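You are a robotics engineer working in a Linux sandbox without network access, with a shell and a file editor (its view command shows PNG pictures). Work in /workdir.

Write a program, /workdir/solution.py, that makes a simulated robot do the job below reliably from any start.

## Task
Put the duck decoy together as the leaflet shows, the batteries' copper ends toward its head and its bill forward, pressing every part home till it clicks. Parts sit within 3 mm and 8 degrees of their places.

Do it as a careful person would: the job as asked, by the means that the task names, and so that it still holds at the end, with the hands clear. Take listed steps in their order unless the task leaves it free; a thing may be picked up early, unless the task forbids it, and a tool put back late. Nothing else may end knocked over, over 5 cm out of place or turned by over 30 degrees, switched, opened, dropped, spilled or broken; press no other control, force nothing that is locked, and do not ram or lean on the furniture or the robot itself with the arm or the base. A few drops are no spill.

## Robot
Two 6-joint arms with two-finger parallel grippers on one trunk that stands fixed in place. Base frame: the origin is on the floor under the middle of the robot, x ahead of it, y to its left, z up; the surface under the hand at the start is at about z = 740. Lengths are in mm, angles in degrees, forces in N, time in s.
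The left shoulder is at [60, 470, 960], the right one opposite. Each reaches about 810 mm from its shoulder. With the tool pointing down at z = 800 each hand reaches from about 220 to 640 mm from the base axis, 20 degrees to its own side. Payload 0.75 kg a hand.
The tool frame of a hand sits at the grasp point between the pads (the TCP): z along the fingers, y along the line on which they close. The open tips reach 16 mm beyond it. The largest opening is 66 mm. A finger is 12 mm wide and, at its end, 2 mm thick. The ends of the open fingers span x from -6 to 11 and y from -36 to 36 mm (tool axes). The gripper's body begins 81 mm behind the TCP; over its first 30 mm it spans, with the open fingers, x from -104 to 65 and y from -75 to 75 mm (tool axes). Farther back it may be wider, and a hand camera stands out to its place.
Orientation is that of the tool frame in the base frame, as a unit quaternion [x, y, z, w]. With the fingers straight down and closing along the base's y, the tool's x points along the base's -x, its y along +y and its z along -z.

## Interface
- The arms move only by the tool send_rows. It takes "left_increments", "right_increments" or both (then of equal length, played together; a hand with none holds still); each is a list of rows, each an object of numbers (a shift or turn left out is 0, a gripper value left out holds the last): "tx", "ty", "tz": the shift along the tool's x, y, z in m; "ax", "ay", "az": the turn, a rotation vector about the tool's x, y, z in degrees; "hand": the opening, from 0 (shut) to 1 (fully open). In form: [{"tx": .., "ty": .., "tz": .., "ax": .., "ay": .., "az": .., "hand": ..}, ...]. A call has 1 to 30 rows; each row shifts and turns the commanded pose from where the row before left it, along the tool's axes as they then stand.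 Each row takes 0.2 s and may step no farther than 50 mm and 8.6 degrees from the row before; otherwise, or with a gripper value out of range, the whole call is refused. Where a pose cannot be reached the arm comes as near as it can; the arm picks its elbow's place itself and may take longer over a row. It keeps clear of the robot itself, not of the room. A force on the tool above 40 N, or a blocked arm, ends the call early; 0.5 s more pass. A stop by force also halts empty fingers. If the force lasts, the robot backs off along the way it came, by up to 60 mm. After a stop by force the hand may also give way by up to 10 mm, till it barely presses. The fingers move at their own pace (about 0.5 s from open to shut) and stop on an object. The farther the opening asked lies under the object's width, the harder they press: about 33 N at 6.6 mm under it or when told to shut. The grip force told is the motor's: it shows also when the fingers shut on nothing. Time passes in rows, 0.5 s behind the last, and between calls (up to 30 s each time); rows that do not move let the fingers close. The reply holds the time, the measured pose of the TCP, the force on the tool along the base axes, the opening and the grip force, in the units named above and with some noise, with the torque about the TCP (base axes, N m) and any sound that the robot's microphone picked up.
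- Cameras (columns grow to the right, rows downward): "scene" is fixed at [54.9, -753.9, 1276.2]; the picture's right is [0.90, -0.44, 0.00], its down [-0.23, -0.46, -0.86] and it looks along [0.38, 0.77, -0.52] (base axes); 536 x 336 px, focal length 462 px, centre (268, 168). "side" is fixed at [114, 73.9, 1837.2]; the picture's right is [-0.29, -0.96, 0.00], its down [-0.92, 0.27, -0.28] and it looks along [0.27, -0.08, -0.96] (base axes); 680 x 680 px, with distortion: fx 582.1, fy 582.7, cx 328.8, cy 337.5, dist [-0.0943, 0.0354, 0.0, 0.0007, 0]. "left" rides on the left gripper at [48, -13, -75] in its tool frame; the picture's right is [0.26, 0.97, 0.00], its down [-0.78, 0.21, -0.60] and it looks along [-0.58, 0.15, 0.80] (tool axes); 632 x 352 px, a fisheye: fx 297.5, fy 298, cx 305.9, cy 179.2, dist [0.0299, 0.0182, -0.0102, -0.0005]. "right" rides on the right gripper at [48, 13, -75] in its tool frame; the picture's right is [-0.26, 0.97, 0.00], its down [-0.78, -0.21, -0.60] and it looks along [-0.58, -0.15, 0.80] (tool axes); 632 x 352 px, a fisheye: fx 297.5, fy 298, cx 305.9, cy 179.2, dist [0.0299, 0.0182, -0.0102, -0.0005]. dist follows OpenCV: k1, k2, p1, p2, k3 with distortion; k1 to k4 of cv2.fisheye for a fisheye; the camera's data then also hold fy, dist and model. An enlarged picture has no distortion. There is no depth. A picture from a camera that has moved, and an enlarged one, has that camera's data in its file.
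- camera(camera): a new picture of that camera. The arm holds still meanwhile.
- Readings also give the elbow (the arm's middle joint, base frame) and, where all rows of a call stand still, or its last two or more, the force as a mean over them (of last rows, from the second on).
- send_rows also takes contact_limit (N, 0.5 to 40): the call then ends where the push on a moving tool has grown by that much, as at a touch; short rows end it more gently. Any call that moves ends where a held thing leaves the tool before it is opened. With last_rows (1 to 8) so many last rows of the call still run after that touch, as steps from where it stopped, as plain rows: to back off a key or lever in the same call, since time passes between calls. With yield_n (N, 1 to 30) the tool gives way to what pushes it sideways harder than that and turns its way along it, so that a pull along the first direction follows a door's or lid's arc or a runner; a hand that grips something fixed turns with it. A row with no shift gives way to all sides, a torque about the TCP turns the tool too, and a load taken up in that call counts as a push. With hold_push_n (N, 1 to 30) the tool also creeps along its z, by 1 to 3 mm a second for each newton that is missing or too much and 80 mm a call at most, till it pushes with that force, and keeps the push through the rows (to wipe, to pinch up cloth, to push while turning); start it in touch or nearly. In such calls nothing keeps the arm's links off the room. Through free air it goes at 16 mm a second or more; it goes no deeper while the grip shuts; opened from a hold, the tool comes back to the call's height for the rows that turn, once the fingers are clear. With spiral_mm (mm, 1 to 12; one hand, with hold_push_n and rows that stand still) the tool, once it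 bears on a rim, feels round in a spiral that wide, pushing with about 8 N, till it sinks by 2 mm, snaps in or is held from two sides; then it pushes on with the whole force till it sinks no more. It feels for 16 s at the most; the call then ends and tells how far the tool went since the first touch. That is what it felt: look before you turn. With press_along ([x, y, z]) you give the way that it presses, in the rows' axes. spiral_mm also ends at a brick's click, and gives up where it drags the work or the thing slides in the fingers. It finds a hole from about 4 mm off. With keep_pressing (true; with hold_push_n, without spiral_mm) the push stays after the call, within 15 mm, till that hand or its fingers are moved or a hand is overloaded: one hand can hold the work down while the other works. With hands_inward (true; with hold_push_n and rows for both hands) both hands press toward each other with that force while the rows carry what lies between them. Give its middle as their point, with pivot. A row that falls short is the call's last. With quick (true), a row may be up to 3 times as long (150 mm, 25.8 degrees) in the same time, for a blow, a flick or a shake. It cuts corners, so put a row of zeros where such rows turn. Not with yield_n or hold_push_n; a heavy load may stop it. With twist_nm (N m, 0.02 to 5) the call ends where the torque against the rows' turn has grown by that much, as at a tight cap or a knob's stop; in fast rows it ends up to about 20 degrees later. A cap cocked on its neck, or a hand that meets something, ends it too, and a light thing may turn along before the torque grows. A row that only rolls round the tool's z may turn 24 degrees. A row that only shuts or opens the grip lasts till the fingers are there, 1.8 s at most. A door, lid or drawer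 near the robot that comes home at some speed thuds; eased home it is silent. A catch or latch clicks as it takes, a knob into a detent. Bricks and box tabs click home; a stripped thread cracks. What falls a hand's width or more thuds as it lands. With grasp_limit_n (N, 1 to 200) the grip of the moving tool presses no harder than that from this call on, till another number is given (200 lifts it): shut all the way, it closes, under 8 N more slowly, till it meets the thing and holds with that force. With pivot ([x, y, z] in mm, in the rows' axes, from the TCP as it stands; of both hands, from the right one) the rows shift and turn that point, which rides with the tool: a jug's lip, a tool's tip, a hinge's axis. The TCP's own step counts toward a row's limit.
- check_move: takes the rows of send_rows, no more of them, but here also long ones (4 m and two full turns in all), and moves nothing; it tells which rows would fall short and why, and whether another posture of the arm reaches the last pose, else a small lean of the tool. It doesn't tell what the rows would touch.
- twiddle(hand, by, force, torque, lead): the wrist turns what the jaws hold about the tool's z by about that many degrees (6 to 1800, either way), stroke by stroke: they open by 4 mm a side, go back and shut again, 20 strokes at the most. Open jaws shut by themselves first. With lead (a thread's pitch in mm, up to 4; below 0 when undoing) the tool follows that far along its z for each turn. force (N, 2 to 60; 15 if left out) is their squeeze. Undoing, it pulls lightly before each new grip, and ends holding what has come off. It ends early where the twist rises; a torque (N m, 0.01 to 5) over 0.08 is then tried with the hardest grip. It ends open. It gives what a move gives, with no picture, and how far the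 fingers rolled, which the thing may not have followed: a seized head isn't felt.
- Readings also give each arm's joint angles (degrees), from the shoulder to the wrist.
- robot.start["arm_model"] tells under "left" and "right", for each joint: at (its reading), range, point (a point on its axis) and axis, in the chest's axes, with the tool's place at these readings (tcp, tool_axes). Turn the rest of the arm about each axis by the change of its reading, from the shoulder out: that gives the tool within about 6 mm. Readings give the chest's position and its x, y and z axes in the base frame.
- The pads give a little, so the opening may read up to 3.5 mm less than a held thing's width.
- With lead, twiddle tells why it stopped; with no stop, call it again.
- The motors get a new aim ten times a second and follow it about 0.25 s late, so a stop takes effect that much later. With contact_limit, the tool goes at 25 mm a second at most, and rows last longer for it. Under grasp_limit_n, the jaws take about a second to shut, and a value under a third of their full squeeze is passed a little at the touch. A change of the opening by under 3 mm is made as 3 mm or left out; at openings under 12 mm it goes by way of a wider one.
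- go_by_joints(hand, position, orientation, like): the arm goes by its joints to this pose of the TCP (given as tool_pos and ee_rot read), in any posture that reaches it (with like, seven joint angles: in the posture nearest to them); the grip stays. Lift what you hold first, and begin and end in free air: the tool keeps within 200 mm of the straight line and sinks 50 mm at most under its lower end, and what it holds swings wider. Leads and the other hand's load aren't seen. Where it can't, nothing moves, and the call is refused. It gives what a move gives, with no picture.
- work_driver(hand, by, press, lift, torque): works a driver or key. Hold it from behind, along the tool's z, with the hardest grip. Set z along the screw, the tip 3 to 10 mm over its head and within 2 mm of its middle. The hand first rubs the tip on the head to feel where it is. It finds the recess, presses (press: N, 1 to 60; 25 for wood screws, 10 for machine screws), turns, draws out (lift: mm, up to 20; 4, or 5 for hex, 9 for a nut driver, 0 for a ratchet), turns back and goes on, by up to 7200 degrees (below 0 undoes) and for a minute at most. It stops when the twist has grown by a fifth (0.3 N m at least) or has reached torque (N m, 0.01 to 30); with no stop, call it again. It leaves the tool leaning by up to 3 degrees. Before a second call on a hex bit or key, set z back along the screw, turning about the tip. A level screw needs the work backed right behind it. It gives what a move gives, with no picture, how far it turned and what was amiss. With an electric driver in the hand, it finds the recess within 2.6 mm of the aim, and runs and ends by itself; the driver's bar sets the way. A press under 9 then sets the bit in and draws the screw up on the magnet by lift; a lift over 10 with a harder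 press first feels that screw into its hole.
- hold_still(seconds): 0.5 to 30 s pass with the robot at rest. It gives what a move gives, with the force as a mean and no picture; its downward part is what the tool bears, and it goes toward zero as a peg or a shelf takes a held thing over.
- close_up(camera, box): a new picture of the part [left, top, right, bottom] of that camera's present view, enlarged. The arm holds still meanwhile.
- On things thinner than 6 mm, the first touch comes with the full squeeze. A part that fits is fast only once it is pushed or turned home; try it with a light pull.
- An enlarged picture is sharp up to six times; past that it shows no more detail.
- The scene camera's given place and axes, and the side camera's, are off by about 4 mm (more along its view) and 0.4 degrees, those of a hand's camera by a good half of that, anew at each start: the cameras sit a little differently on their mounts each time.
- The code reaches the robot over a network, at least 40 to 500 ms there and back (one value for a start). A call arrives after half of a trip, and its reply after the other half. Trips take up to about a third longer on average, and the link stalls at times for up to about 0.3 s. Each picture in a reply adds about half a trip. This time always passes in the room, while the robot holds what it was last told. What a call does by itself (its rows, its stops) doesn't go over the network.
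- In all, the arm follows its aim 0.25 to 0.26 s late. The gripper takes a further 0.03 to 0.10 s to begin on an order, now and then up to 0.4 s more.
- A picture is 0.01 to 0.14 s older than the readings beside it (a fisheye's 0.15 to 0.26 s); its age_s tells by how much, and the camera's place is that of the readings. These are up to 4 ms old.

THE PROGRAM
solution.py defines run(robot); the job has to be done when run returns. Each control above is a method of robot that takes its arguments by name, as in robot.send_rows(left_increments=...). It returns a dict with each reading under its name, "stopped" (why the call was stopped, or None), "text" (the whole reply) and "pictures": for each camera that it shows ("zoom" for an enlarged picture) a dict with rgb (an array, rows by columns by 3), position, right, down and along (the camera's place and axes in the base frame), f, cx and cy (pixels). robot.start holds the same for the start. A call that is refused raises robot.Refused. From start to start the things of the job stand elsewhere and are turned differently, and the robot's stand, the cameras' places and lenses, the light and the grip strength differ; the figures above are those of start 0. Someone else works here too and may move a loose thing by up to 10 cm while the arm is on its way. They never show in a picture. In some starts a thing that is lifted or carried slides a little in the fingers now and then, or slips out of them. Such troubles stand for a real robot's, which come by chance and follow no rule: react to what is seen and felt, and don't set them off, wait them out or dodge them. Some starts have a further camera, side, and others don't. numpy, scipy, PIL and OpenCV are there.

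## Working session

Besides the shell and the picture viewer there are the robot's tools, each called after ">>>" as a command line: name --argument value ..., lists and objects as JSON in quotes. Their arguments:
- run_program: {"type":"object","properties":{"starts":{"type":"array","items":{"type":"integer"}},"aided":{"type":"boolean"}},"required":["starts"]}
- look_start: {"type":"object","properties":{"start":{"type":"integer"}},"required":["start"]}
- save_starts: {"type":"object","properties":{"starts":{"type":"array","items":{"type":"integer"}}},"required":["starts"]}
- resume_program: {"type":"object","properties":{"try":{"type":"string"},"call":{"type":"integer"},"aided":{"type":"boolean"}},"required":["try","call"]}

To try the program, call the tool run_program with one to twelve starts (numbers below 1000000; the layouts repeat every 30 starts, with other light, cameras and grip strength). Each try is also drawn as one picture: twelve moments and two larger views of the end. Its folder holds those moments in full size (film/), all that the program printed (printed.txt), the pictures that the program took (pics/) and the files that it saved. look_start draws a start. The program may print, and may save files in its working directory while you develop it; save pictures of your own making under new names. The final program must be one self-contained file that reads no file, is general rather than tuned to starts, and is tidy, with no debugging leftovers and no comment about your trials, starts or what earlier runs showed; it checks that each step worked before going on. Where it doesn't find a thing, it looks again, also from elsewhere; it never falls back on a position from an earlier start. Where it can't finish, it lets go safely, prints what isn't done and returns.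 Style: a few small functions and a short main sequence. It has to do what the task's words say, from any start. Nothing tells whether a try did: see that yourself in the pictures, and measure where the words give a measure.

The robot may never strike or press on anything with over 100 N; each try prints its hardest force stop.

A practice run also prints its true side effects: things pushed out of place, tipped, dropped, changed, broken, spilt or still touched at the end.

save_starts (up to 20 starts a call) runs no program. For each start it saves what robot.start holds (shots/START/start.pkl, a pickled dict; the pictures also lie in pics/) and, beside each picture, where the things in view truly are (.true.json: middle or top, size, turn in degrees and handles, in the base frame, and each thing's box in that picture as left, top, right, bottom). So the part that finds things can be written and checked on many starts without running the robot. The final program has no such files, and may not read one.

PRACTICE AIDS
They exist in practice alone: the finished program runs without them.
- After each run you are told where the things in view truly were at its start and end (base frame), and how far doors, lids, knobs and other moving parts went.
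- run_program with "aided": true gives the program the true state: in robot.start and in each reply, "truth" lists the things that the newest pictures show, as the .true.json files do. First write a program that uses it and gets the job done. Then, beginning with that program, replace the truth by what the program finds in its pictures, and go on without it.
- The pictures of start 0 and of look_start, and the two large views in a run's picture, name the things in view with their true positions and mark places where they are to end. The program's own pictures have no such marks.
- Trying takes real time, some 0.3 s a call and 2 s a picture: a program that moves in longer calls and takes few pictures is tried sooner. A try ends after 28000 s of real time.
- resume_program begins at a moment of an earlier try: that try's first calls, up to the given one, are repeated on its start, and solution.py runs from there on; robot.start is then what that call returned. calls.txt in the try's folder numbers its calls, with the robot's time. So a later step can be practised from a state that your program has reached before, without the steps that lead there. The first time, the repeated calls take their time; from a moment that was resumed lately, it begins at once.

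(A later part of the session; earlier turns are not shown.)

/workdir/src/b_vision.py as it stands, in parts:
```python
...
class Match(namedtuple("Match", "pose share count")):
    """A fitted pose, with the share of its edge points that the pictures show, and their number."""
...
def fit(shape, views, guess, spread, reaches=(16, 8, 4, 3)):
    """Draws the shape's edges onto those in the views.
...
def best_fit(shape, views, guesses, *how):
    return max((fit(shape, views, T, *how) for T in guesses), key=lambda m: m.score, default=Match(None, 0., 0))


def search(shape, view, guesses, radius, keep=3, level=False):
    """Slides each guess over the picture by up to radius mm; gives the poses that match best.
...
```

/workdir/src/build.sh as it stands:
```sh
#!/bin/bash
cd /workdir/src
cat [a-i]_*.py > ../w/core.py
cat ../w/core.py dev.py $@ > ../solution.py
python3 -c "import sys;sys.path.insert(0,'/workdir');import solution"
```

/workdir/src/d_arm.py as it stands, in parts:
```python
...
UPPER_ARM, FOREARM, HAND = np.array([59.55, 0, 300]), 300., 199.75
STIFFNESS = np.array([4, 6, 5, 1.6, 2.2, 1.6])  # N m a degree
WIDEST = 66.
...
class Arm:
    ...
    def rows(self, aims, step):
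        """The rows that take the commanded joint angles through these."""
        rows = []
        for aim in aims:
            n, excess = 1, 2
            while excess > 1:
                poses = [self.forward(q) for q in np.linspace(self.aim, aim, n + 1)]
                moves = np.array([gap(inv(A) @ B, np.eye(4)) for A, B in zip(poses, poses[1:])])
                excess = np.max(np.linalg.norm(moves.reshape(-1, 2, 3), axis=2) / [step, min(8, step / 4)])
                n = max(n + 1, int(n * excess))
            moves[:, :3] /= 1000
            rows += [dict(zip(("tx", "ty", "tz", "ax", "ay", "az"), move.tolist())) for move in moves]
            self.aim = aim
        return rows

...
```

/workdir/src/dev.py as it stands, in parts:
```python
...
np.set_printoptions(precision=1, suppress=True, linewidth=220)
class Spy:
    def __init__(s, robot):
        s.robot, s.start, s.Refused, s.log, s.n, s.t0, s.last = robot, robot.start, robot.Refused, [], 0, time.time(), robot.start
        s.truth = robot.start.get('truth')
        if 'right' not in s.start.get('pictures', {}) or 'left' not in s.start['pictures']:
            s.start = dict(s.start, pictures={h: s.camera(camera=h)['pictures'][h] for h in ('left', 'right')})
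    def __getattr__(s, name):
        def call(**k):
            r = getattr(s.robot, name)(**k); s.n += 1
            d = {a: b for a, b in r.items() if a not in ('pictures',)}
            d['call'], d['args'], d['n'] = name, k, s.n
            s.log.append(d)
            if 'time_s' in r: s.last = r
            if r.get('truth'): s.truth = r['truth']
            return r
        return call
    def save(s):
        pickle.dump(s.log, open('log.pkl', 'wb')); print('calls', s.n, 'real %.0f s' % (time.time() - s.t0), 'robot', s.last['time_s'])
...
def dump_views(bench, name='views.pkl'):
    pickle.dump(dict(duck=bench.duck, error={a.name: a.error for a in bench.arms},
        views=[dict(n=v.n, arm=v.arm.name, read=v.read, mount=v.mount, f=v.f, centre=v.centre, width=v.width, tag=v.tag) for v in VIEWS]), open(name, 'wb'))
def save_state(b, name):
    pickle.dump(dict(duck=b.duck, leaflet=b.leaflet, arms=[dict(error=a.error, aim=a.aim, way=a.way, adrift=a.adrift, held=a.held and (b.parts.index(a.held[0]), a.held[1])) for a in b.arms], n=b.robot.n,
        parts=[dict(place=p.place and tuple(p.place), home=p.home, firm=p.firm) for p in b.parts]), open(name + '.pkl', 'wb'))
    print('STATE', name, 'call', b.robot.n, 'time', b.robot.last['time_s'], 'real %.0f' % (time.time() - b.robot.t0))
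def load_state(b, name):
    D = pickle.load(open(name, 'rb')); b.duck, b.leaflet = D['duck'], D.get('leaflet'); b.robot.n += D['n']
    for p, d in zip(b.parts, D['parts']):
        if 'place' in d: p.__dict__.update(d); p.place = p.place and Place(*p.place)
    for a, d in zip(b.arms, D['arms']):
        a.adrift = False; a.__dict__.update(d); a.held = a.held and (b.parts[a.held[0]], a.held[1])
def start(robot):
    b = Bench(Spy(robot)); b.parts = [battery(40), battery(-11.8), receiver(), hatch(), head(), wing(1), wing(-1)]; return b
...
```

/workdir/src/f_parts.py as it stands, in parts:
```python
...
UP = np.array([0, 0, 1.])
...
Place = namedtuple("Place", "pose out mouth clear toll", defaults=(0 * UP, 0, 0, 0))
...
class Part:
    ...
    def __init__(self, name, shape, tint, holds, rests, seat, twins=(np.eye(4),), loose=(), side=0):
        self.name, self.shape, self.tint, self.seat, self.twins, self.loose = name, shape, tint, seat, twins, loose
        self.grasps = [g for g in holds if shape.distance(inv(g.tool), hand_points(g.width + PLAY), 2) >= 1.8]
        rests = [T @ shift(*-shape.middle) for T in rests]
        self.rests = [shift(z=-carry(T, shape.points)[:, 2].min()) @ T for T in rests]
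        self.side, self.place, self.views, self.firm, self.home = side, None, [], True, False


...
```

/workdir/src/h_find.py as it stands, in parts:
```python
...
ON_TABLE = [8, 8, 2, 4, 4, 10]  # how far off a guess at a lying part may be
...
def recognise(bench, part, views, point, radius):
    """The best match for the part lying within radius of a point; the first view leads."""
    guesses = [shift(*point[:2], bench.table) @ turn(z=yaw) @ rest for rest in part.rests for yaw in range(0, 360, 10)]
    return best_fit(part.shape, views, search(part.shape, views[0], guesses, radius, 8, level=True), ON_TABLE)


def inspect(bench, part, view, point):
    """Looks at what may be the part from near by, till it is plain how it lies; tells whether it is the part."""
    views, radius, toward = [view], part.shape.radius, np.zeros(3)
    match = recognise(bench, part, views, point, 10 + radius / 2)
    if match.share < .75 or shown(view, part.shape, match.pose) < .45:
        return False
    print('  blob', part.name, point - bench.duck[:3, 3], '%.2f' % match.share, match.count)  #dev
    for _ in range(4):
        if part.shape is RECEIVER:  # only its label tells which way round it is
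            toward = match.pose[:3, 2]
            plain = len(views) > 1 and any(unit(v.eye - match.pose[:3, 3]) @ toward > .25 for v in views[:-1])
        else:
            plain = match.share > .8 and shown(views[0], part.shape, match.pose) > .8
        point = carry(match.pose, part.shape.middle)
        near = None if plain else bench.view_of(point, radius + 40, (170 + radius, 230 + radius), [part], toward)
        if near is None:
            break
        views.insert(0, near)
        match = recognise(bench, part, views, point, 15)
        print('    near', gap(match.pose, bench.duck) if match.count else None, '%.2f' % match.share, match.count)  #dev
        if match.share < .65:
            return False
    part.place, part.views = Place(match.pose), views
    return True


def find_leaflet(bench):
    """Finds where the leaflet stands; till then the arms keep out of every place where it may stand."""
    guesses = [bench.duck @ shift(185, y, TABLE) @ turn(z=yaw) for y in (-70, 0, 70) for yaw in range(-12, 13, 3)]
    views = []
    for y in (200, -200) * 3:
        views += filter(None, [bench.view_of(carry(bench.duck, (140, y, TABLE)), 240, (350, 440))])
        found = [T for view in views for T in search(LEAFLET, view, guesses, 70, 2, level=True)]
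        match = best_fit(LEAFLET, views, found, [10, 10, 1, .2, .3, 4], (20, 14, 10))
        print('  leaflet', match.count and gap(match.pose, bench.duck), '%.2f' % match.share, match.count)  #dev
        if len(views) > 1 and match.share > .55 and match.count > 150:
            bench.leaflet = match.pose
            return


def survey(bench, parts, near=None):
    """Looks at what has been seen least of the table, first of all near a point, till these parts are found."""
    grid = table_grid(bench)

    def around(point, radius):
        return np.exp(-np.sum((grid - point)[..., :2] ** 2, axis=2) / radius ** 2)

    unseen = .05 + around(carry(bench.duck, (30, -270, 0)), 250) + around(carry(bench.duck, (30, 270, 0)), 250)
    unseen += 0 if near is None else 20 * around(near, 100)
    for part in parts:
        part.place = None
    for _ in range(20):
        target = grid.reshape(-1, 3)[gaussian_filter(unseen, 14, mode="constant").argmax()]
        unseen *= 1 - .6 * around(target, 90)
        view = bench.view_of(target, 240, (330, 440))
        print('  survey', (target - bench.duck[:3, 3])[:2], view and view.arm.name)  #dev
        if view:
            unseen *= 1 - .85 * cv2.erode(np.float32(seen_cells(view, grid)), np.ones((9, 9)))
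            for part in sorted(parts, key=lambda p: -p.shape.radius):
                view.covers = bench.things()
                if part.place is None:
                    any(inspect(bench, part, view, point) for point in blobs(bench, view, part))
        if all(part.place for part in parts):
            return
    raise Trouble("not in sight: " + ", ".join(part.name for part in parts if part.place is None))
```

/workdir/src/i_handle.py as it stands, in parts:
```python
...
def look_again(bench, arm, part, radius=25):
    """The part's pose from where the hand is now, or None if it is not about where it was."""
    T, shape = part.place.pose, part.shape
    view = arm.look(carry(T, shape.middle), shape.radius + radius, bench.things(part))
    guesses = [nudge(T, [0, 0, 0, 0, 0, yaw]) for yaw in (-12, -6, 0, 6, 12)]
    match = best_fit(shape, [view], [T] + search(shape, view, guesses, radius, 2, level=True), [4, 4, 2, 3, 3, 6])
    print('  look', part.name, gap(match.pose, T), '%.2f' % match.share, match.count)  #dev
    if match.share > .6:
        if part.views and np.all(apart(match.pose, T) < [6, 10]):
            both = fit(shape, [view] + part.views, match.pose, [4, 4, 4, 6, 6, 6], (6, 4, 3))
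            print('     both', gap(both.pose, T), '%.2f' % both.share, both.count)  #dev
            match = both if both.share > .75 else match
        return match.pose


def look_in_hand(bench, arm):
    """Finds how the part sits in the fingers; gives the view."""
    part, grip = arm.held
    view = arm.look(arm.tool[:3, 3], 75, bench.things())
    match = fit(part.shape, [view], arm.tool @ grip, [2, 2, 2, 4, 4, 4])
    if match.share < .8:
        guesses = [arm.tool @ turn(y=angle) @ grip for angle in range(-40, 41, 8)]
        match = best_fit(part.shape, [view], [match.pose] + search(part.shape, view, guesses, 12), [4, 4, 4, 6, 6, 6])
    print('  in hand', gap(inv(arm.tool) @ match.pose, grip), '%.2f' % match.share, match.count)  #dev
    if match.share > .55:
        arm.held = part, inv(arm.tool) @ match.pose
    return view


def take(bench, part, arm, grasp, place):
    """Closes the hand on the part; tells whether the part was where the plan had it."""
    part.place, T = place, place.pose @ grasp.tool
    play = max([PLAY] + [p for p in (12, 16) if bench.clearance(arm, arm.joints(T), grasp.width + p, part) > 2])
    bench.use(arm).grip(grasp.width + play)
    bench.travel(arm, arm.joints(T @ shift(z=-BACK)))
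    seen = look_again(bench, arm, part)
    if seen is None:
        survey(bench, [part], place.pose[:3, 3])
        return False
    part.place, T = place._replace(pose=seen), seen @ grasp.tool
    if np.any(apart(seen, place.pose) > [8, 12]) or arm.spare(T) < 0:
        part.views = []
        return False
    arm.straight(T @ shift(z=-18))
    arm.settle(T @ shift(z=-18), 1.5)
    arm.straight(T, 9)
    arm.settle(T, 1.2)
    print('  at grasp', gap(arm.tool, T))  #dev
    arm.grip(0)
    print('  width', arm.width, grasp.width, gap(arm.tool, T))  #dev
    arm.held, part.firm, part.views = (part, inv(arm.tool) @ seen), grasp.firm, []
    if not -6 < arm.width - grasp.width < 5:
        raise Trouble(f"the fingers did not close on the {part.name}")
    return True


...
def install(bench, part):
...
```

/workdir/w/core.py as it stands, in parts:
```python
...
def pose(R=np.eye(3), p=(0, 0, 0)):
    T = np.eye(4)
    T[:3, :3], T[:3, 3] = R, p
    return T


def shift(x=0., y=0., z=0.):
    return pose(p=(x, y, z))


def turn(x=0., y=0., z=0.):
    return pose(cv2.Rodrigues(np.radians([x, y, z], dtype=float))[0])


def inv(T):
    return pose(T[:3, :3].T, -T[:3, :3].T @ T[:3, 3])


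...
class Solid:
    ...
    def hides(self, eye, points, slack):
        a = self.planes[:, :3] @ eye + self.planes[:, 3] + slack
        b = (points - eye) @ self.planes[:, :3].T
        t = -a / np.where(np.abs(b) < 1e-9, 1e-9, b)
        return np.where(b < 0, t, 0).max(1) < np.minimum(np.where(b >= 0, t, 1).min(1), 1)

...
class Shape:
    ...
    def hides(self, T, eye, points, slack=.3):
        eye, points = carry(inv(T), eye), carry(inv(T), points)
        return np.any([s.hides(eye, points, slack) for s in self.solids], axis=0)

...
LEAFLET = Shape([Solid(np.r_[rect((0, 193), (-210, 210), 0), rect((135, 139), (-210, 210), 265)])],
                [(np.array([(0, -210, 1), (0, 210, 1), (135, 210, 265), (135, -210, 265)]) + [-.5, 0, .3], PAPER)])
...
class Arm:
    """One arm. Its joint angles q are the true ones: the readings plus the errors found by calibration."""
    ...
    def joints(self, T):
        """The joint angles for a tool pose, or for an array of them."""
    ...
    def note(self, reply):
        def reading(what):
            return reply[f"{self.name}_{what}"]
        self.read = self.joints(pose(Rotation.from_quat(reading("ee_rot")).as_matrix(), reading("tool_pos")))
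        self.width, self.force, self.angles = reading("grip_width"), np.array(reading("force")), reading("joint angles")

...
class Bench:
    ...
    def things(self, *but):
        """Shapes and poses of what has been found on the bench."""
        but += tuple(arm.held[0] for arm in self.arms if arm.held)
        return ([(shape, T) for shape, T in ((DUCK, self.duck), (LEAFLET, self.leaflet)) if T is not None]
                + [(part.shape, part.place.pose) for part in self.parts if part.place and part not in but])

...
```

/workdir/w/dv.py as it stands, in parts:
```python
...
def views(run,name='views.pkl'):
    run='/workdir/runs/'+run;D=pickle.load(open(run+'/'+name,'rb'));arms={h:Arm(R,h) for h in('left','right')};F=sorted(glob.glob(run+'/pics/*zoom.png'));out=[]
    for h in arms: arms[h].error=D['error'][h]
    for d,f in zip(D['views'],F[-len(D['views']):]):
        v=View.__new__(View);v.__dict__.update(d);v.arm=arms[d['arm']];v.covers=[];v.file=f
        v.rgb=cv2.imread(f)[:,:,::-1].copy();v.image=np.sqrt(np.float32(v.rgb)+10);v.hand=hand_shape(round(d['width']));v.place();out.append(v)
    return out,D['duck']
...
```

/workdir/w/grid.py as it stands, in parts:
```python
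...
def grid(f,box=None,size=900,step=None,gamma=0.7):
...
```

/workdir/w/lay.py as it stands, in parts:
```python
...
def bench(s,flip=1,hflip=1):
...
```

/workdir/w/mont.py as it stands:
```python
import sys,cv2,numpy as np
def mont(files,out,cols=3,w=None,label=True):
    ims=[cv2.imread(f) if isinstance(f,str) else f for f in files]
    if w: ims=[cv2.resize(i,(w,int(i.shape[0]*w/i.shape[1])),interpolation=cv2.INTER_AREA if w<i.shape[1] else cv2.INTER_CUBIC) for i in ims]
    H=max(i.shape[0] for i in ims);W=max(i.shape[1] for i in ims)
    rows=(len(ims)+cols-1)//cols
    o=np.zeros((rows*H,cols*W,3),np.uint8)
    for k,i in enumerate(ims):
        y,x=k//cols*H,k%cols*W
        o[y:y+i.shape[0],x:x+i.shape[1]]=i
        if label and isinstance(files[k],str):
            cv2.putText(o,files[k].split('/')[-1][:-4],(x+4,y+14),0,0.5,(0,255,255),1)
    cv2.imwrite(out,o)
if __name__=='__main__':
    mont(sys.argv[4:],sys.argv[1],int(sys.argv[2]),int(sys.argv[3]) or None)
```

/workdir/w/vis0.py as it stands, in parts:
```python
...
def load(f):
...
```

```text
  blob wing [ -86.4 -217.  -112. ] 0.95 183
  blob head [ 139.7 -387.6 -112. ] 0.87 76
  blob battery [ -22.5 -225.8 -112. ] 0.94 53
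  survey [20.2 17.8] None
  survey [ 196.5 -316.2] right
  blob battery [ 196.8 -292.2 -112. ] 0.98 51
  battery [  -6.3 -232.8 -114.4    1.3   -1.1  -30.2]
  battery [ 180.5 -297.1 -113.7   -8.1   -1.4 -170. ]
  receiver [ 118.   312.3 -119.4  -70.5   69.9   70.6]
  hatch [  52.3  143.8 -119.9   -0.2    0.9 -156.8]
  head [ 158.9 -419.4 -108.5   16.1 -114.8 -121.5]
  wing [-104.7  136.2 -109.5    1.2    0.7   -0.4]
  wing [-108.2 -132.3 -111.2   -3.    -3.1 -179.8]
STATE s0 call 57 time 198.4 real 267
calls 57 real 267 s robot 198.4

start 21: the program crashed; ended at 90 s after 32 calls; force stops 0; side effects: none; picture: runs/020_start21/film.png
truly, at the start (base frame, mm): decoy battery middle [517.0, 140.0, 753.0], turned 3.0 degrees; decoy battery middle [541.0, 8.0, 753.0], turned -156.0 degrees; remote receiver middle [532.0, 369.0, 747.0], turned 93.0 degrees; battery hatch middle [549.0, 631.0, 752.0], turned 110.0 degrees; duck head middle [518.0, -150.0, 759.0], turned -135.0 degrees; decoy wing middle [366.0, 490.0, 759.0], turned 0.0 degrees; decoy wing middle [366.0, 0.0, 759.0], turned -180.0 degrees; brown fuse middle [373.0, -365.0, 762.0], turned 0.0 degrees; yellow fuse middle [413.0, -365.0, 762.0], turned 0.0 degrees; green fuse middle [453.0, -365.0, 762.0], turned 0.0 degrees; orange fuse middle [493.0, -365.0, 762.0], turned 0.0 degrees; red fuse middle [533.0, -365.0, 762.0], turned 0.0 degrees
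truly, at the end (base frame, mm): decoy battery middle [517.0, 140.0, 753.0], turned 3.0 degrees; decoy battery middle [541.0, 8.0, 753.0], turned -156.0 degrees; remote receiver middle [532.0, 369.0, 747.0], turned 93.0 degrees; battery hatch middle [549.0, 631.0, 752.0], turned 110.0 degrees; duck head middle [518.0, -150.0, 759.0], turned -135.0 degrees; decoy wing middle [366.0, 490.0, 759.0], turned 0.0 degrees; decoy wing middle [366.0, 0.0, 759.0], turned -180.0 degrees; duck decoy leaflet middle [773.0, 155.0, 873.0], turned -89.0 degrees
  first right 0 0.90 105
  first left 0 0.98 145
  first right -200 0.40 166
  first left 200 0.91 258
  sight right 0.87 566
  sight right 0.88 523
  sight right 0.91 617
  sight right 0.92 589
  sight right 0.87 524
  sight right 0.84 536
calls 32 real 78 s robot 90.0
Traceback (most recent call last):
  File "solution.py", line 1175, in run
    for arm in b.arms: b.learn_arm(arm)
                       ~~~~~~~~~~~^^^^^
  File "solution.py", line 703, in learn_arm
    self.sight_duck(self.view_from(arm, q, target, 110))
                    ~~~~~~~~~~~~~~^^^^^^^^^^^^^^^^^^^^^
  File "solution.py", line 636, in view_from
    self.travel(self.use(arm), q)
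    ~~~~~~~~~~~^^^^^^^^^^^^^^^^^^
  File "solution.py", line 610, in travel
    return arm.move(stops[1:], 45)
           ~~~~~~~~^^^^^^^^^^^^^^^
  File "solution.py", line 497, in move
    self.send(self.rows(aims, step) + [{}])
    ~~~~~~~~~^^^^^^^^^^^^^^^^^^^^^^^^^^^^^^
  File "solution.py", line 459, in send
    raise Trouble(f"the {self.name} arm was stopped: {reply['stopped']}")
<run_path>.Trouble: the right arm was stopped: stopped in row 5 (right hand): the arm was blocked; the commanded pose is now the measured one

start 22: the program ran to its end; ended at 237 s after 71 calls; force stops 0; side effects: none; picture: runs/020_start22/film.png
truly, at the start (base frame, mm): decoy battery middle [670.0, -449.0, 753.0], turned -77.0 degrees; decoy battery middle [455.0, -165.0, 753.0], turned 174.0 degrees; remote receiver middle [584.0, 237.0, 747.0], turned -170.0 degrees; battery hatch middle [510.0, 80.0, 752.0], turned 153.0 degrees; duck head middle [500.0, -405.0, 759.0], turned -179.0 degrees; decoy wing middle [366.0, 190.0, 759.0], turned 0.0 degrees; decoy wing middle [366.0, -300.0, 759.0], turned -180.0 degrees; duck decoy leaflet middle [750.0, 4.0, 873.0], turned -86.0 degrees
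truly, at the end (base frame, mm): decoy battery middle [670.0, -449.0, 753.0], turned -77.0 degrees; decoy battery middle [455.0, -165.0, 753.0], turned 174.0 degrees; remote receiver middle [584.0, 237.0, 747.0], turned -170.0 degrees; battery hatch middle [510.0, 80.0, 752.0], turned 153.0 degrees; duck head middle [500.0, -405.0, 759.0], turned -179.0 degrees; decoy wing middle [366.0, 190.0, 759.0], turned 0.0 degrees; decoy wing middle [366.0, -300.0, 759.0], turned -180.0 degrees; scrap tray middle [473.0, 583.0, 755.0], turned -90.0 degrees; white fuse middle [573.0, -665.0, 762.0], turned 0.0 degrees; red fuse middle [533.0, -665.0, 762.0], turned 0.0 degrees; blue fuse middle [613.0, -665.0, 762.0], turned 0.0 degrees; orange fuse middle [493.0, -665.0, 762.0], turned 0.0 degrees; green fuse middle [453.0, -665.0, 762.0], turned 0.0 degrees; yellow fuse middle [413.0, -665.0, 762.0], turned 0.0 degrees
  first right 0 0.92 244
  sight right 0.90 560
  sight right 0.87 625
  sight right 0.95 646
  sight right 0.92 669
  sight right 0.82 570
  sight right 0.77 576
  sight right 0.92 587
  sight left 0.88 590
  sight left 0.90 547
  sight left 0.91 612
  sight left 0.86 539
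  sight left 0.82 559
  sight left 0.89 559
  sight left 0.90 513
duck [473.1 -55.5 864.4   0.    0.    0.2] 3.0175982206253593 [ 0.9  0.4 -0.2 -2.5 -0.1  0.8  0.5  0.1  0.9  0.1 -0.   0. ] [-0.8 -0.   0.1  2.2 -0.3 -3.3 -1.4  0.3  3.6 -0.1  0.   0. ]
STATE cal call 42 time 122.4 real 101
  leaflet [ 183.6   54.1 -126.    -0.1    0.     3.6] 1.00 129
  leaflet [ 183.7   54.  -127.4   -0.     0.2    3.4] 0.89 237
  survey [ 27.  262.1] left
  blob wing [-120.8  213.5 -112. ] 0.98 162
  blob receiver [  98.9  286.4 -112. ] 0.88 33
    near [ 110.7  291.6 -118.3   -8.2   91.6    7.2] 1.00 135
    near [ 109.8  292.4 -116.5   -9.7   93.5    5.9] 0.81 287
    near [ 110.2  292.4 -117.3   -9.3   89.3    6.5] 0.71 442
    near [ 110.3  292.4 -117.9   -8.9   89.2    6.7] 0.67 593
  survey [  33.  -261.9] right
  blob wing [ -87.2 -218.3 -112. ] 0.92 144
  blob head [  49.3 -333.8 -112. ] 0.91 117
  blob battery [  -3.6 -118.  -112. ] 0.87 39
  survey [51.8 50.2] left
  blob hatch [  79.6  114.3 -112. ] 0.98 319
  survey [-63.8 -50.2] right
  survey [227.2 202.9] None
  survey [ 229.3 -337.1] right
  blob battery [ 201.4 -377.2 -112. ] 0.90 52
  battery [ -18.6 -109.9 -113.7    2.     0.3  175.3]
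  battery [ 198.  -393.5 -114.3   -0.3   -0.2  -77.4]
  receiver [ 110.3  292.4 -117.9   -8.9   89.2    6.7]
  hatch [  36.9  134.7 -120.6    1.2    0.1  -26.7]
  head [  52.3 -371.8 -110.2    0.8 -124.6 -128.8]
  wing [-107.   133.9 -108.8    1.2    0.4   -0.5]
  wing [-108.7 -133.4 -112.3   -3.    -1.7 -179.8]
STATE s0 call 71 time 236.3 real 309
calls 71 real 309 s robot 236.3

start 24: the program ran to its end; ended at 177 s after 59 calls; force stops 0; side effects: none; picture: runs/020_start24/film.png
truly, at the start (base frame, mm): decoy battery middle [612.0, -112.0, 753.0], turned -60.0 degrees; decoy battery middle [478.0, -223.0, 753.0], turned 47.0 degrees; remote receiver middle [394.0, 397.0, 747.0], turned -91.0 degrees; battery hatch middle [490.0, 283.0, 752.0], turned -155.0 degrees; duck head middle [684.0, -238.0, 759.0], turned -177.0 degrees; decoy wing middle [316.0, 340.0, 759.0], turned 0.0 degrees; decoy wing middle [316.0, -150.0, 759.0], turned -180.0 degrees; duck decoy leaflet middle [727.0, 95.0, 873.0], turned -90.0 degrees; brown fuse middle [323.0, -515.0, 762.0], turned 0.0 degrees; yellow fuse middle [363.0, -515.0, 762.0], turned 0.0 degrees; green fuse middle [403.0, -515.0, 762.0], turned 0.0 degrees
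truly, at the end (base frame, mm): decoy battery middle [612.0, -112.0, 753.0], turned -60.0 degrees; decoy battery middle [478.0, -223.0, 753.0], turned 47.0 degrees; remote receiver middle [394.0, 397.0, 747.0], turned -91.0 degrees; battery hatch middle [490.0, 283.0, 752.0], turned -155.0 degrees; duck head middle [684.0, -238.0, 759.0], turned -177.0 degrees; decoy wing middle [316.0, 340.0, 759.0], turned 0.0 degrees; decoy wing middle [316.0, -150.0, 759.0], turned -180.0 degrees; blue fuse middle [563.0, -515.0, 762.0], turned 0.0 degrees; white fuse middle [523.0, -515.0, 762.0], turned 0.0 degrees; red fuse middle [483.0, -515.0, 762.0], turned 0.0 degrees; orange fuse middle [443.0, -515.0, 762.0], turned 0.0 degrees; green fuse middle [403.0, -515.0, 762.0], turned 0.0 degrees; duck decoy leaflet middle [727.0, 95.0, 873.0], turned -90.0 degrees; scrap tray middle [423.0, 733.0, 755.0], turned -90.0 degrees
  first right 0 0.93 263
  sight right 0.90 576
  sight right 0.91 564
  sight right 0.90 614
  sight right 0.92 634
  sight right 0.86 506
  sight right 0.83 606
  sight right 0.89 490
  sight left 0.89 486
  sight left 0.90 513
  sight left 0.91 539
  sight left 0.92 566
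  sight left 0.83 494
  sight left 0.84 496
  sight left 0.93 483
duck [421.6  92.2 865.    0.    0.   -0.6] 1.5256380853737284 [-0.8 -0.1  0.5  0.8  1.3 -3.2 -0.9  1.  -1.1  0.2 -0.  -0. ] [ 1.1  0.2 -0.  -1.6 -1.  -1.2 -1.5  1.8  1.1  0.1  0.1 -0. ]
STATE cal call 40 time 116.1 real 101
  leaflet [ 209.1   -1.7 -126.     0.     0.    -0. ] 1.00 103
  leaflet [ 208.8   -2.6 -125.6    0.3   -0.     0.1] 0.93 240
  survey [ 30.7 261.7] left
  blob wing [-113.6  227.2 -112. ] 0.97 182
  blob hatch [ 102.2  212.9 -112. ] 1.00 285
  blob receiver [ -20.9  302.2 -112. ] 1.00 30
    near [ -26.   302.4 -119.2  -68.5   70.1   66.4] 0.93 145
    near [ -25.7  302.2 -119.   -68.    70.9   68.4] 0.89 304
  survey [  29.3 -262.3] right
  blob wing [ -98.5 -241.  -112. ] 0.97 126
    near [-108.5 -133.4 -107.9   -0.8    0.   179.7] 0.97 405
  blob head [ 276.8 -312.9 -112. ] 0.94 54
    near [ 283.2 -358.2 -109.8    3.2 -124.1 -129.6] 0.90 334
  blob battery [ 190. -192. -112.] 0.92 36
  blob battery [  40.6 -326.4 -112. ] 0.98 62
  battery [ 187.4 -208.3 -113.7   -0.3   -0.8  -61.1]
  battery [  51.2 -318.2 -114.2    1.     1.8   47.2]
  receiver [ -25.7  302.2 -119.   -68.    70.9   68.4]
  hatch [  69.2  187.4 -121.     0.4    0.2   24.6]
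  head [ 283.2 -358.2 -109.8    3.2 -124.1 -129.6]
  wing [-105.4  135.9 -111.7    2.1   -0.6   -0.1]
  wing [-108.5 -133.4 -107.9   -0.8    0.   179.7]
STATE s0 call 59 time 176.7 real 236
calls 59 real 236 s robot 176.7

start 28: the program ran to its end; ended at 281 s after 79 calls; force stops 0; side effects: none; picture: runs/020_start28/film.png
truly, at the start (base frame, mm): decoy battery middle [477.0, -49.0, 753.0], turned 89.0 degrees; decoy battery middle [621.0, 10.0, 753.0], turned 132.0 degrees; remote receiver middle [565.0, 272.0, 747.0], turned 76.0 degrees; battery hatch middle [459.0, 574.0, 752.0], turned 35.0 degrees; duck head middle [439.0, 39.0, 759.0], turned 177.0 degrees; decoy wing middle [316.0, 440.0, 759.0], turned 0.0 degrees; decoy wing middle [316.0, -50.0, 759.0], turned 180.0 degrees; duck decoy leaflet middle [710.0, 293.0, 873.0], turned -89.0 degrees; yellow fuse middle [363.0, -415.0, 762.0], turned 0.0 degrees; brown fuse middle [323.0, -415.0, 762.0], turned 0.0 degrees; green fuse middle [403.0, -415.0, 762.0], turned 0.0 degrees; orange fuse middle [443.0, -415.0, 762.0], turned 0.0 degrees
truly, at the end (base frame, mm): decoy battery middle [477.0, -49.0, 753.0], turned 89.0 degrees; decoy battery middle [621.0, 10.0, 753.0], turned 132.0 degrees; remote receiver middle [565.0, 272.0, 747.0], turned 76.0 degrees; battery hatch middle [459.0, 574.0, 752.0], turned 35.0 degrees; duck head middle [439.0, 39.0, 759.0], turned 177.0 degrees; decoy wing middle [316.0, 440.0, 759.0], turned 0.0 degrees; decoy wing middle [316.0, -50.0, 759.0], turned 180.0 degrees; duck decoy leaflet middle [710.0, 293.0, 873.0], turned -89.0 degrees; brown fuse middle [323.0, -415.0, 762.0], turned 0.0 degrees; yellow fuse middle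 [363.0, -415.0, 762.0], turned 0.0 degrees; green fuse middle [403.0, -415.0, 762.0], turned 0.0 degrees; orange fuse middle [443.0, -415.0, 762.0], turned 0.0 degrees; fuse block lid middle [550.0, -620.0, 767.0], turned -90.0 degrees; red fuse middle [483.0, -415.0, 762.0], turned 0.0 degrees
  first right 0 0.92 208
  sight right 0.92 524
  sight right 0.91 546
  sight right 0.93 598
  sight right 0.93 594
  sight right 0.87 461
  sight right 0.83 560
  sight right 0.88 513
  sight left 0.89 565
  sight left 0.89 635
  sight left 0.91 571
  sight left 0.91 687
  sight left 0.87 606
  sight left 0.86 513
  sight left 0.87 515
duck [424.5 196.8 865.3   0.    0.    0.2] 1.391099040777441 [ 0.3  0.2 -0.1 -0.3 -1.3  0.6  0.4  0.2  0.9 -0.1  0.2 -0. ] [-0.1  0.   0.2 -0.4 -0.8  0.1  1.5  3.2  0.8 -0.2  0.3 -0. ]
STATE cal call 45 time 148.3 real 129
  leaflet [ 192.3   98.1 -126.     0.     0.1    0.6] 1.00 127
  leaflet [ 191.9   96.6 -125.9    0.7    0.4    1. ] 0.81 250
  survey [ 27.2 262.1] left
  blob wing [-128.7  221.6 -112. ] 0.96 161
  blob hatch [  -5.1  354.  -112. ] 0.99 302
  blob receiver [ 127.7   94.4 -112. ] 0.75 28
    near [ 141.9   75.8 -120.1   78.8   62.2  -79.9] 0.94 119
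    near [ 141.6   77.4 -119.    78.7   62.6  -79.4] 0.89 271
    near [ 141.8   77.2 -119.    77.9   60.3  -79.9] 0.64 416
  survey [  32.8 -261.9] right
  blob wing [ -87.3 -222.3 -112. ] 0.94 175
  blob head [  40.4 -133.9 -112. ] 0.93 107
  blob battery [  48.8 -257.9 -112. ] 0.96 55
  survey [-75.8 -54.2] left
  blob battery [ 168.5 -165.5 -112. ] 0.97 32
  survey [194.9 346.6] left
  survey [103.9  34.3] left
  blob receiver [ 127.8   78.4 -112. ] 0.86 36
    near [ 141.8   77.7 -118.3   79.8   63.1  -78.5] 0.93 141
    near [ 141.8   77.4 -118.8   78.2   61.6  -79.8] 0.90 293
    near [ 141.7   77.3 -118.8   78.3   61.7  -79.8] 0.80 440
    near [ 141.8   77.2 -118.8   79.2   62.3  -78.9] 0.80 568
  battery [  54.6 -243.5 -114.    -1.6    0.3   88.6]
  battery [ 197.1 -185.5 -113.2    0.9   -0.8  133.5]
  receiver [ 141.8   77.2 -118.8   79.2   62.3  -78.9]
  hatch [  34.2  379.1 -120.9   -0.8   -0.5   34.7]
  head [  39.3 -180.5 -108.8    3.8  123.2  128.1]
  wing [-109.5  134.3 -113.6    2.7    2.    -1. ]
  wing [-106.8 -135.1 -111.3   -1.3    3.1  179.9]
STATE s0 call 79 time 280.2 real 316
calls 79 real 316 s robot 280.2

start 8: the program ran to its end; ended at 205 s after 67 calls; force stops 0; side effects: none; picture: runs/020_start8/film.png
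truly, at the start (base frame, mm): decoy battery middle [321.0, -146.0, 753.0], turned -23.0 degrees; decoy battery middle [434.0, -357.0, 753.0], turned -53.0 degrees; remote receiver middle [481.0, 183.0, 747.0], turned 179.0 degrees; battery hatch middle [521.0, 309.0, 752.0], turned -11.0 degrees; duck head middle [533.0, 74.0, 759.0], turned -156.0 degrees; decoy wing middle [316.0, 190.0, 759.0], turned 0.0 degrees; decoy wing middle [316.0, -300.0, 759.0], turned 180.0 degrees; duck decoy leaflet middle [727.0, -55.0, 873.0], turned -90.0 degrees
truly, at the end (base frame, mm): decoy battery middle [321.0, -146.0, 753.0], turned -23.0 degrees; decoy battery middle [434.0, -357.0, 753.0], turned -53.0 degrees; remote receiver middle [481.0, 183.0, 747.0], turned 179.0 degrees; battery hatch middle [521.0, 309.0, 752.0], turned -11.0 degrees; duck head middle [533.0, 74.0, 759.0], turned -156.0 degrees; decoy wing middle [316.0, 190.0, 759.0], turned 0.0 degrees; decoy wing middle [316.0, -300.0, 759.0], turned 180.0 degrees; scrap tray middle [423.0, 583.0, 755.0], turned -90.0 degrees; duck decoy leaflet middle [727.0, -55.0, 873.0], turned -90.0 degrees
  first right 0 0.96 283
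  sight right 0.90 572
  sight right 0.85 546
  sight right 0.90 542
  sight right 0.92 633
  sight right 0.92 641
  sight right 0.89 606
  sight right 0.79 557
  sight left 0.90 503
  sight left 0.89 517
  sight left 0.91 566
  sight left 0.92 575
  sight left 0.83 497
  sight left 0.86 565
  sight left 0.91 504
duck [417.6 -54.7 865.2   0.    0.    0. ] 2.085244873841532 [ 0.4  0.4 -0.4 -0.9  1.5  2.5  1.  -0.2  1.8 -0.  -0.1  0. ] [ 1.6  0.4  0.2 -4.4  0.5  0.2  3.5 -1.7  0.1  0.1  0.   0. ]
STATE cal call 42 time 119.5 real 108
  leaflet [ 208.2    3.  -126.    -0.1    0.    -0.1] 0.73 154
  leaflet [ 209.6   -0.1 -127.1    0.1    0.     0.1] 0.92 278
  survey [ 28. 262.] left
  blob wing [-128.  218. -112.] 0.96 199
  blob hatch [ 136.  358. -112.] 0.99 298
  blob head [ 116.  142. -112.] 0.88 88
  blob receiver [  52.  250. -112.] 0.89 35
    near [  57.7  238.  -121.3    0.7   91.4   -1.7] 0.92 133
    near [  57.2  237.9 -120.8    0.9   92.4   -1.1] 0.93 275
    near [  57.2  237.9 -120.8    1.2   92.2   -0.9] 0.85 423
    near [  57.1  237.9 -120.7    1.    91.8   -0.8] 0.79 580
  survey [  32. -262.] right
  blob wing [ -88. -222. -112.] 0.98 171
    near [-107.  -134.9 -107.7   -0.    -1.  -179.9] 0.96 460
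  blob battery [   4. -286. -112.] 0.91 56
  survey [-60. -46.] right
  blob battery [-116.  -82. -112.] 0.98 50
  battery [  12.7 -302.  -114.6   -1.2   -2.8  -52.8]
  battery [-102.5  -90.7 -113.7    0.4   -1.   -23.2]
  receiver [  57.1  237.9 -120.7    1.    91.8   -0.8]
  hatch [  98.1  362.5 -121.6   -2.2    0.7  -11.1]
  head [ 141.9  117.2 -108.5   21.9 -110.7 -117. ]
  wing [-108.3  134.  -110.     0.5    1.8   -0.9]
  wing [-107.  -134.9 -107.7   -0.    -1.  -179.9]
STATE s0 call 67 time 205.2 real 269
calls 67 real 269 s robot 205.2
```

```bash
cd /workdir/runs/020_start21; tail -4 calls.txt | cut -c1-300; ls film; python3 - <<'E'
import pickle,numpy as np
L=pickle.load(open('log.pkl','rb'))
for d in L[-5:]:
    print(d['n'],d['call'],d.get('right_joint angles'),d.get('left_joint angles'),d.get('right_tool_pos'),d.get('right_force'),d.get('left_tool_pos'),d.get('left_elbow'),d.get('right_elbow'))
print(L[-1]['text'][:300]);print(np.array([list(r.values()) for r in L[-1]['args']['right_increments'][:8]]).round(3))
E
cd /workdir/w; python3 mont.py a.png 2 800 $(ls ../runs/020_start21/film/* | tail -4)
```

```text
29 85.0 s send_rows
30 87.2 s send_rows
31 87.4 s close_up
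32 90.0 s send_rows
00_0s.png
01_6s.png
02_14s.png
03_32s.png
04_41s.png
05_48s.png
06_53s.png
07_61s.png
08_68s.png
09_85s.png
10_90s.png
11_90s.png
28 close_up None None None None None None None
29 send_rows [44.5, 58.3, 0.0, 31.7, 50.5, 49.2, 64.0] [-35.1, -21.5, 0.0, 105.1, 3.6, 94.6, 0.6] [490.1, 115.6, 971.0] [1.4, 1.0, 1.0] [271.8, 603.3, 1095.4] [14.9, 439.0, 1261.0] [264.9, -268.9, 1067.1]
30 send_rows [42.4, 60.8, 0.0, 30.2, 59.4, 50.6, 103.7] [-35.1, -21.5, 0.0, 105.1, 3.6, 94.6, 0.6] [499.3, 111.2, 968.5] [1.3, 1.9, -0.2] [271.7, 603.3, 1095.5] [14.9, 439.0, 1261.0] [275.1, -274.0, 1053.9]
31 close_up None None None None None None None
32 send_rows [45.8, 46.8, 0.0, 66.0, 74.3, 31.6, 80.9] [-35.0, -21.6, 0.0, 105.1, 3.6, 94.6, 0.6] [463.2, 88.9, 913.9] [-2.2, -2.5, -0.8] [271.7, 603.2, 1095.5] [14.9, 439.0, 1261.0] [241.0, -284.1, 1122.0]
time_s: 90.0
left_tool_pos: [271.7, 603.2, 1095.5]
left_ee_rot: [-0.303, 0.952, -0.025, 0.025]
left_force: [-0.3, 0.7, -0.7]
left_mean force: [0.19, 0.96, -0.07]
left_torque: [0.05, -0.03, -0.02]
left_grip_width: 66.0
left_grip_force: 0.0
left_joint angles: [-35.0, -21.6, 0.0, 105.1, 3.6, 94.6, 0.6]Traceback (most recent call last):
  File "<stdin>", line 5, in <module>
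ValueError: setting an array element with a sequence. The requested array has an inhomogeneous shape after 1 dimensions. The detected shape was (5,) + inhomogeneous part.
```

View /workdir/w/a.png

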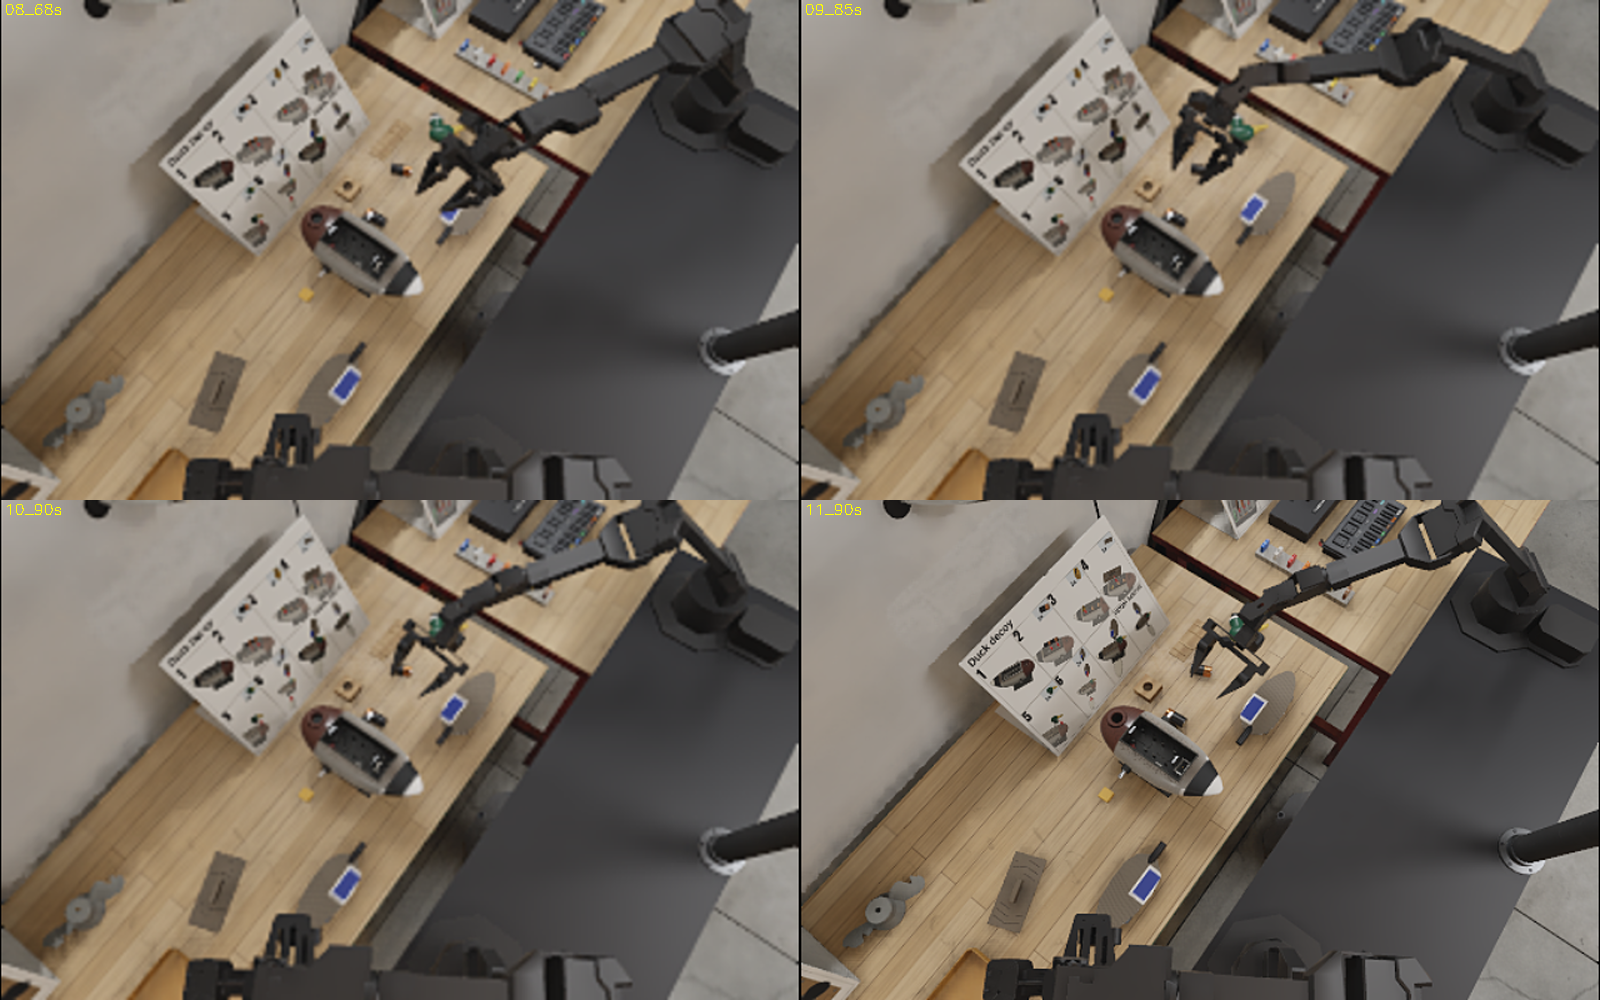

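```bash
cd /workdir/w; python3 - <<'E'
from dv import *
L=pickle.load(open('../runs/020_start21/log.pkl','rb'));a=Arm(R,'right')
T=None
for d in L:
    if d['call']=='go_by_joints' and d['args']['hand']=='right': T=pose(Rotation.from_quat(d['args']['orientation']).as_matrix(),d['args']['position'])
    if d['call']=='send_rows' and 'right_increments' in d['args']:
        Q=[a.joints(T)]
        for r in d['args']['right_increments']:
            T=T@shift(*[r.get(k,0)*1000 for k in('tx','ty','tz')])@turn(*[r.get(k,0) for k in('ax','ay','az')]);Q.append(a.joints(T))
        a.note(d);print(d['n'],len(Q)-1,d['time_s'],'maxstep',np.abs(np.diff(Q,axis=0)).max(0).round(),'end',Q[-1].round(),'miss',a.read-Q[-1])
print(np.array(Q).round());print([l for l in L[-1]['text'].split('\n') if not l.startswith(('left','chest'))])
E
```

```text
4 7 7.7 maxstep [1. 5. 1. 0. 1. 3.] end [58. 12. 54. -2. 94. 42.] miss [-0.27  1.63  1.12  0.17 -0.26  0.19]
6 20 13.8 maxstep [5. 2. 3. 0. 0. 2.] end [-35. -21. 105.   0.  95.  -0.] miss [ 0.32  1.18  0.3  -0.04 -0.23  0.16]
10 15 27.5 maxstep [6. 2. 4. 0. 1. 0.] end [ 38.   8.  58.  -1. 111.  -3.] miss [-0.22  0.18  0.89 -0.04 -0.24  0.2 ]
12 15 32.5 maxstep [6. 2. 4. 0. 1. 0.] end [-35. -21. 105.   0.  95.   0.] miss [ 0.05  1.65 -0.15 -0.12  0.02 -0.42]
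16 30 48.1 maxstep [3. 2. 1. 2. 2. 3.] end [ 56.  26.  79. -60.  32. -80.] miss [-0.16  0.22  0.78  0.66  0.4   0.14]
17 6 49.9 maxstep [3. 2. 1. 2. 2. 3.] end [ 68.  32.  75. -68.  24. -91.] miss [-0.35  0.31  0.95 -0.16  0.07  0.81]
19 7 53.2 maxstep [ 1.  7. 10.  4.  3. 11.] end [  70.   61.   34.  -52.   37. -133.] miss [-0.18  0.25  1.03  0.   -0.16  0.51]
21 30 61.0 maxstep [0. 0. 0. 1. 0. 7.] end [ 67.  48.  35. -25.  46.  66.] miss [ 0.15  3.44  0.09  0.59  0.2  -0.97]
22 15 64.6 maxstep [0. 0. 0. 1. 0. 7.] end [ 66.  42.  36. -14.  50. 155.] miss [ 0.14  3.28  0.08  0.19  0.23 -0.36]
24 8 68.1 maxstep [1. 2. 6. 2. 5. 8.] end [ 62.  31.  64.  -2.  25. 115.] miss [ 0.21  2.95  0.16 -0.64  0.19  0.82]
26 30 76.1 maxstep [0. 1. 1. 0. 1. 8.] end [  54.   48.   39.   10.   43. -128.] miss [ 0.22  0.43  0.88 -0.18 -0.42  0.39]
27 2 77.2 maxstep [0. 0. 0. 0. 0. 0.] end [  54.   48.   39.   10.   43. -128.] miss [ 0.19  0.68  0.24 -0.28  0.2   0.23]
29 30 85.0 maxstep [0. 0. 1. 1. 0. 7.] end [44. 58. 30. 51. 50. 65.] miss [ 0.26 -0.18  1.71 -0.1  -0.6  -0.97]
30 8 87.2 maxstep [0. 0. 0. 1. 0. 7.] end [ 42.  60.  29.  59.  51. 105.] miss [ 0.19  0.25  1.8   0.43 -0.47 -1.08]
32 5 90.0 maxstep [ 2. 12. 20.  9. 11. 13.] end [46. 36. 70. 77. 29. 78.] miss [-0.25 11.23 -4.08 -3.    2.33  3.16]
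[[ 42.  60.  29.  59.  51. 105.]
 [ 42.  60.  30.  60.  51. 104.]
 [ 44.  48.  50.  68.  40.  91.]
 [ 46.  36.  70.  77.  29.  78.]
 [ 46.  36.  70.  77.  29.  78.]
 [ 46.  36.  70.  77.  29.  78.]]
['time_s: 90.0', 'right_tool_pos: [463.2, 88.9, 913.9]', 'right_ee_rot: [0.604, 0.605, 0.423, -0.3]', 'right_force: [-2.2, -2.5, -0.8]', 'right_mean force: [8.93, 8.86, -5.0]', 'right_torque: [-0.02, -0.01, -0.08]', 'right_grip_width: 66.0', 'right_grip_force: 0.0', 'right_joint angles: [45.8, 46.8, 0.0, 66.0, 74.3, 31.6, 80.9]', 'right_elbow: [241.0, -284.1, 1122.0]', "right joints allow a turn about the tool's z of: [90.0, -250.0]", 'stops so far: 1', 'stopped in row 5 (right hand): the arm was blocked; the commanded pose is now the measured one']
```

```bash
cd /workdir/src; python3 - <<'E'
s=open('d_arm.py').read()
s=s.replace("            n, excess = 1, 2\n","            n, excess = int(np.max(np.abs(aim - self.aim) / SWING)) + 1, 2\n")
s=s.replace("STIFFNESS = ","SWING = np.array([6, 4, 6, 10, 10, 10])  # what the joints can follow in one row\nSTIFFNESS = ")
open('d_arm.py','w').write(s)
s=open('h_find.py').read()
s=s.replace('''    """The best match for the part lying within radius of a point; the first view leads."""
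''','''    """The match in the first view for the part lying within radius of a point; all views have a say in it."""
''')
s=s.replace('''    return best_fit(part.shape, views, search(part.shape, views[0], guesses, radius, 8, level=True), ON_TABLE)
''','''    matches = [fit(part.shape, views[:1], T, ON_TABLE) for T in search(part.shape, views[0], guesses, radius, 10, True)]
    return max(matches, default=Match(None, 0., 0),
               key=lambda m: m.score + sum(fit(part.shape, [v], m.pose, [3] * 6).score for v in views[1:]))
''')
s=s.replace("part.place, part.views = Place(match.pose), views","part.place = Place(match.pose)")
s=s.replace('''        match = best_fit(LEAFLET, views, found, [10, 10, 1, .2, .3, 4], (20, 14, 10))
''','''        found = [T @ shift(y=along) for T in found for along in range(-60, 61, 15)]
        match = best_fit(LEAFLET, views, found, [10, 10, 1, .2, .3, 4], (20, 14, 10))
''')
s=s.replace("match.share > .55 and match.count > 150","match.share > .7 and match.count > 150")
s=s.replace('''    unseen += 0 if near is None else 20 * around(near, 100)
''','''    unseen += 0 if near is None else 20 * around(near, 100)
    for shape, T in bench.things()[:2]:
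        unseen *= 1 - .9 * shape.hides(T, T[:3, 3] + 1000 * UP, grid.reshape(-1, 3)).reshape(unseen.shape)
''')
s=s.replace("for _ in range(20):","for _ in range(30):")
open('h_find.py','w').write(s)
s=open('f_parts.py').read()
s=s.replace("self.side, self.place, self.views, self.firm, self.home = side, None, [], True, False","self.side, self.place, self.firm, self.home = side, None, True, False")
open('f_parts.py','w').write(s)
s=open('i_handle.py').read()
a=s.index("    if match.share > .6:\n        if part.views");b=s.index("def look_in_hand")
s=s[:a]+"    return match.pose if match.share > .6 else None\n\n\n"+s[b:]
s=s.replace("        part.views = []\n","").replace("arm.held, part.firm, part.views = (part, inv(arm.tool) @ seen), grasp.firm, []","arm.held, part.firm = (part, inv(arm.tool) @ seen), grasp.firm")
open('i_handle.py','w').write(s)
s=open('dev.py').read()
s=s.replace("class Spy:","""import builtins, sys, traceback
SPY = [None]
def print(*a, **k):
    with open('dev.txt', 'a') as f: builtins.print('%3d' % (SPY[0].n if SPY[0] else 0), *a, file=f)
class Spy:""")
s=s.replace("        s.truth = robot.start.get('truth')\n","        s.truth = robot.start.get('truth'); SPY[0] = s\n")
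s=s.replace("            if 'time_s' in r: s.last = r\n","            if 'time_s' in r: s.last = r\n            if r.get('heard') or r.get('stopped'): print('      **', r.get('heard'), r.get('stopped'))\n")
open('dev.py','w').write(s)
E
cat > x2.py <<'E'
def run(robot):
    b = start(robot)
    try:
        load_state(b, STATE)
        for k, p in enumerate(b.parts):
            if not p.home:
                save_state(b, 's%d' % k); install(b, p)
    except Exception: print(traceback.format_exc())
    finally:
        b.robot.save(); dump_views(b); builtins.print([p.name for p in b.parts if not p.home])
E
cat > res.sh <<'E'
#!/bin/bash
cd /workdir/src; echo "STATE = '/workdir/runs/$1/$2.pkl'" > state.py; ./build.sh state.py x2.py; python3 -c "
import pickle;print('call',pickle.load(open('/workdir/runs/$1/$2.pkl','rb'))['n'])"
E
chmod +x res.sh; ./res.sh 020_start14 s0
```

```text
call 55
```

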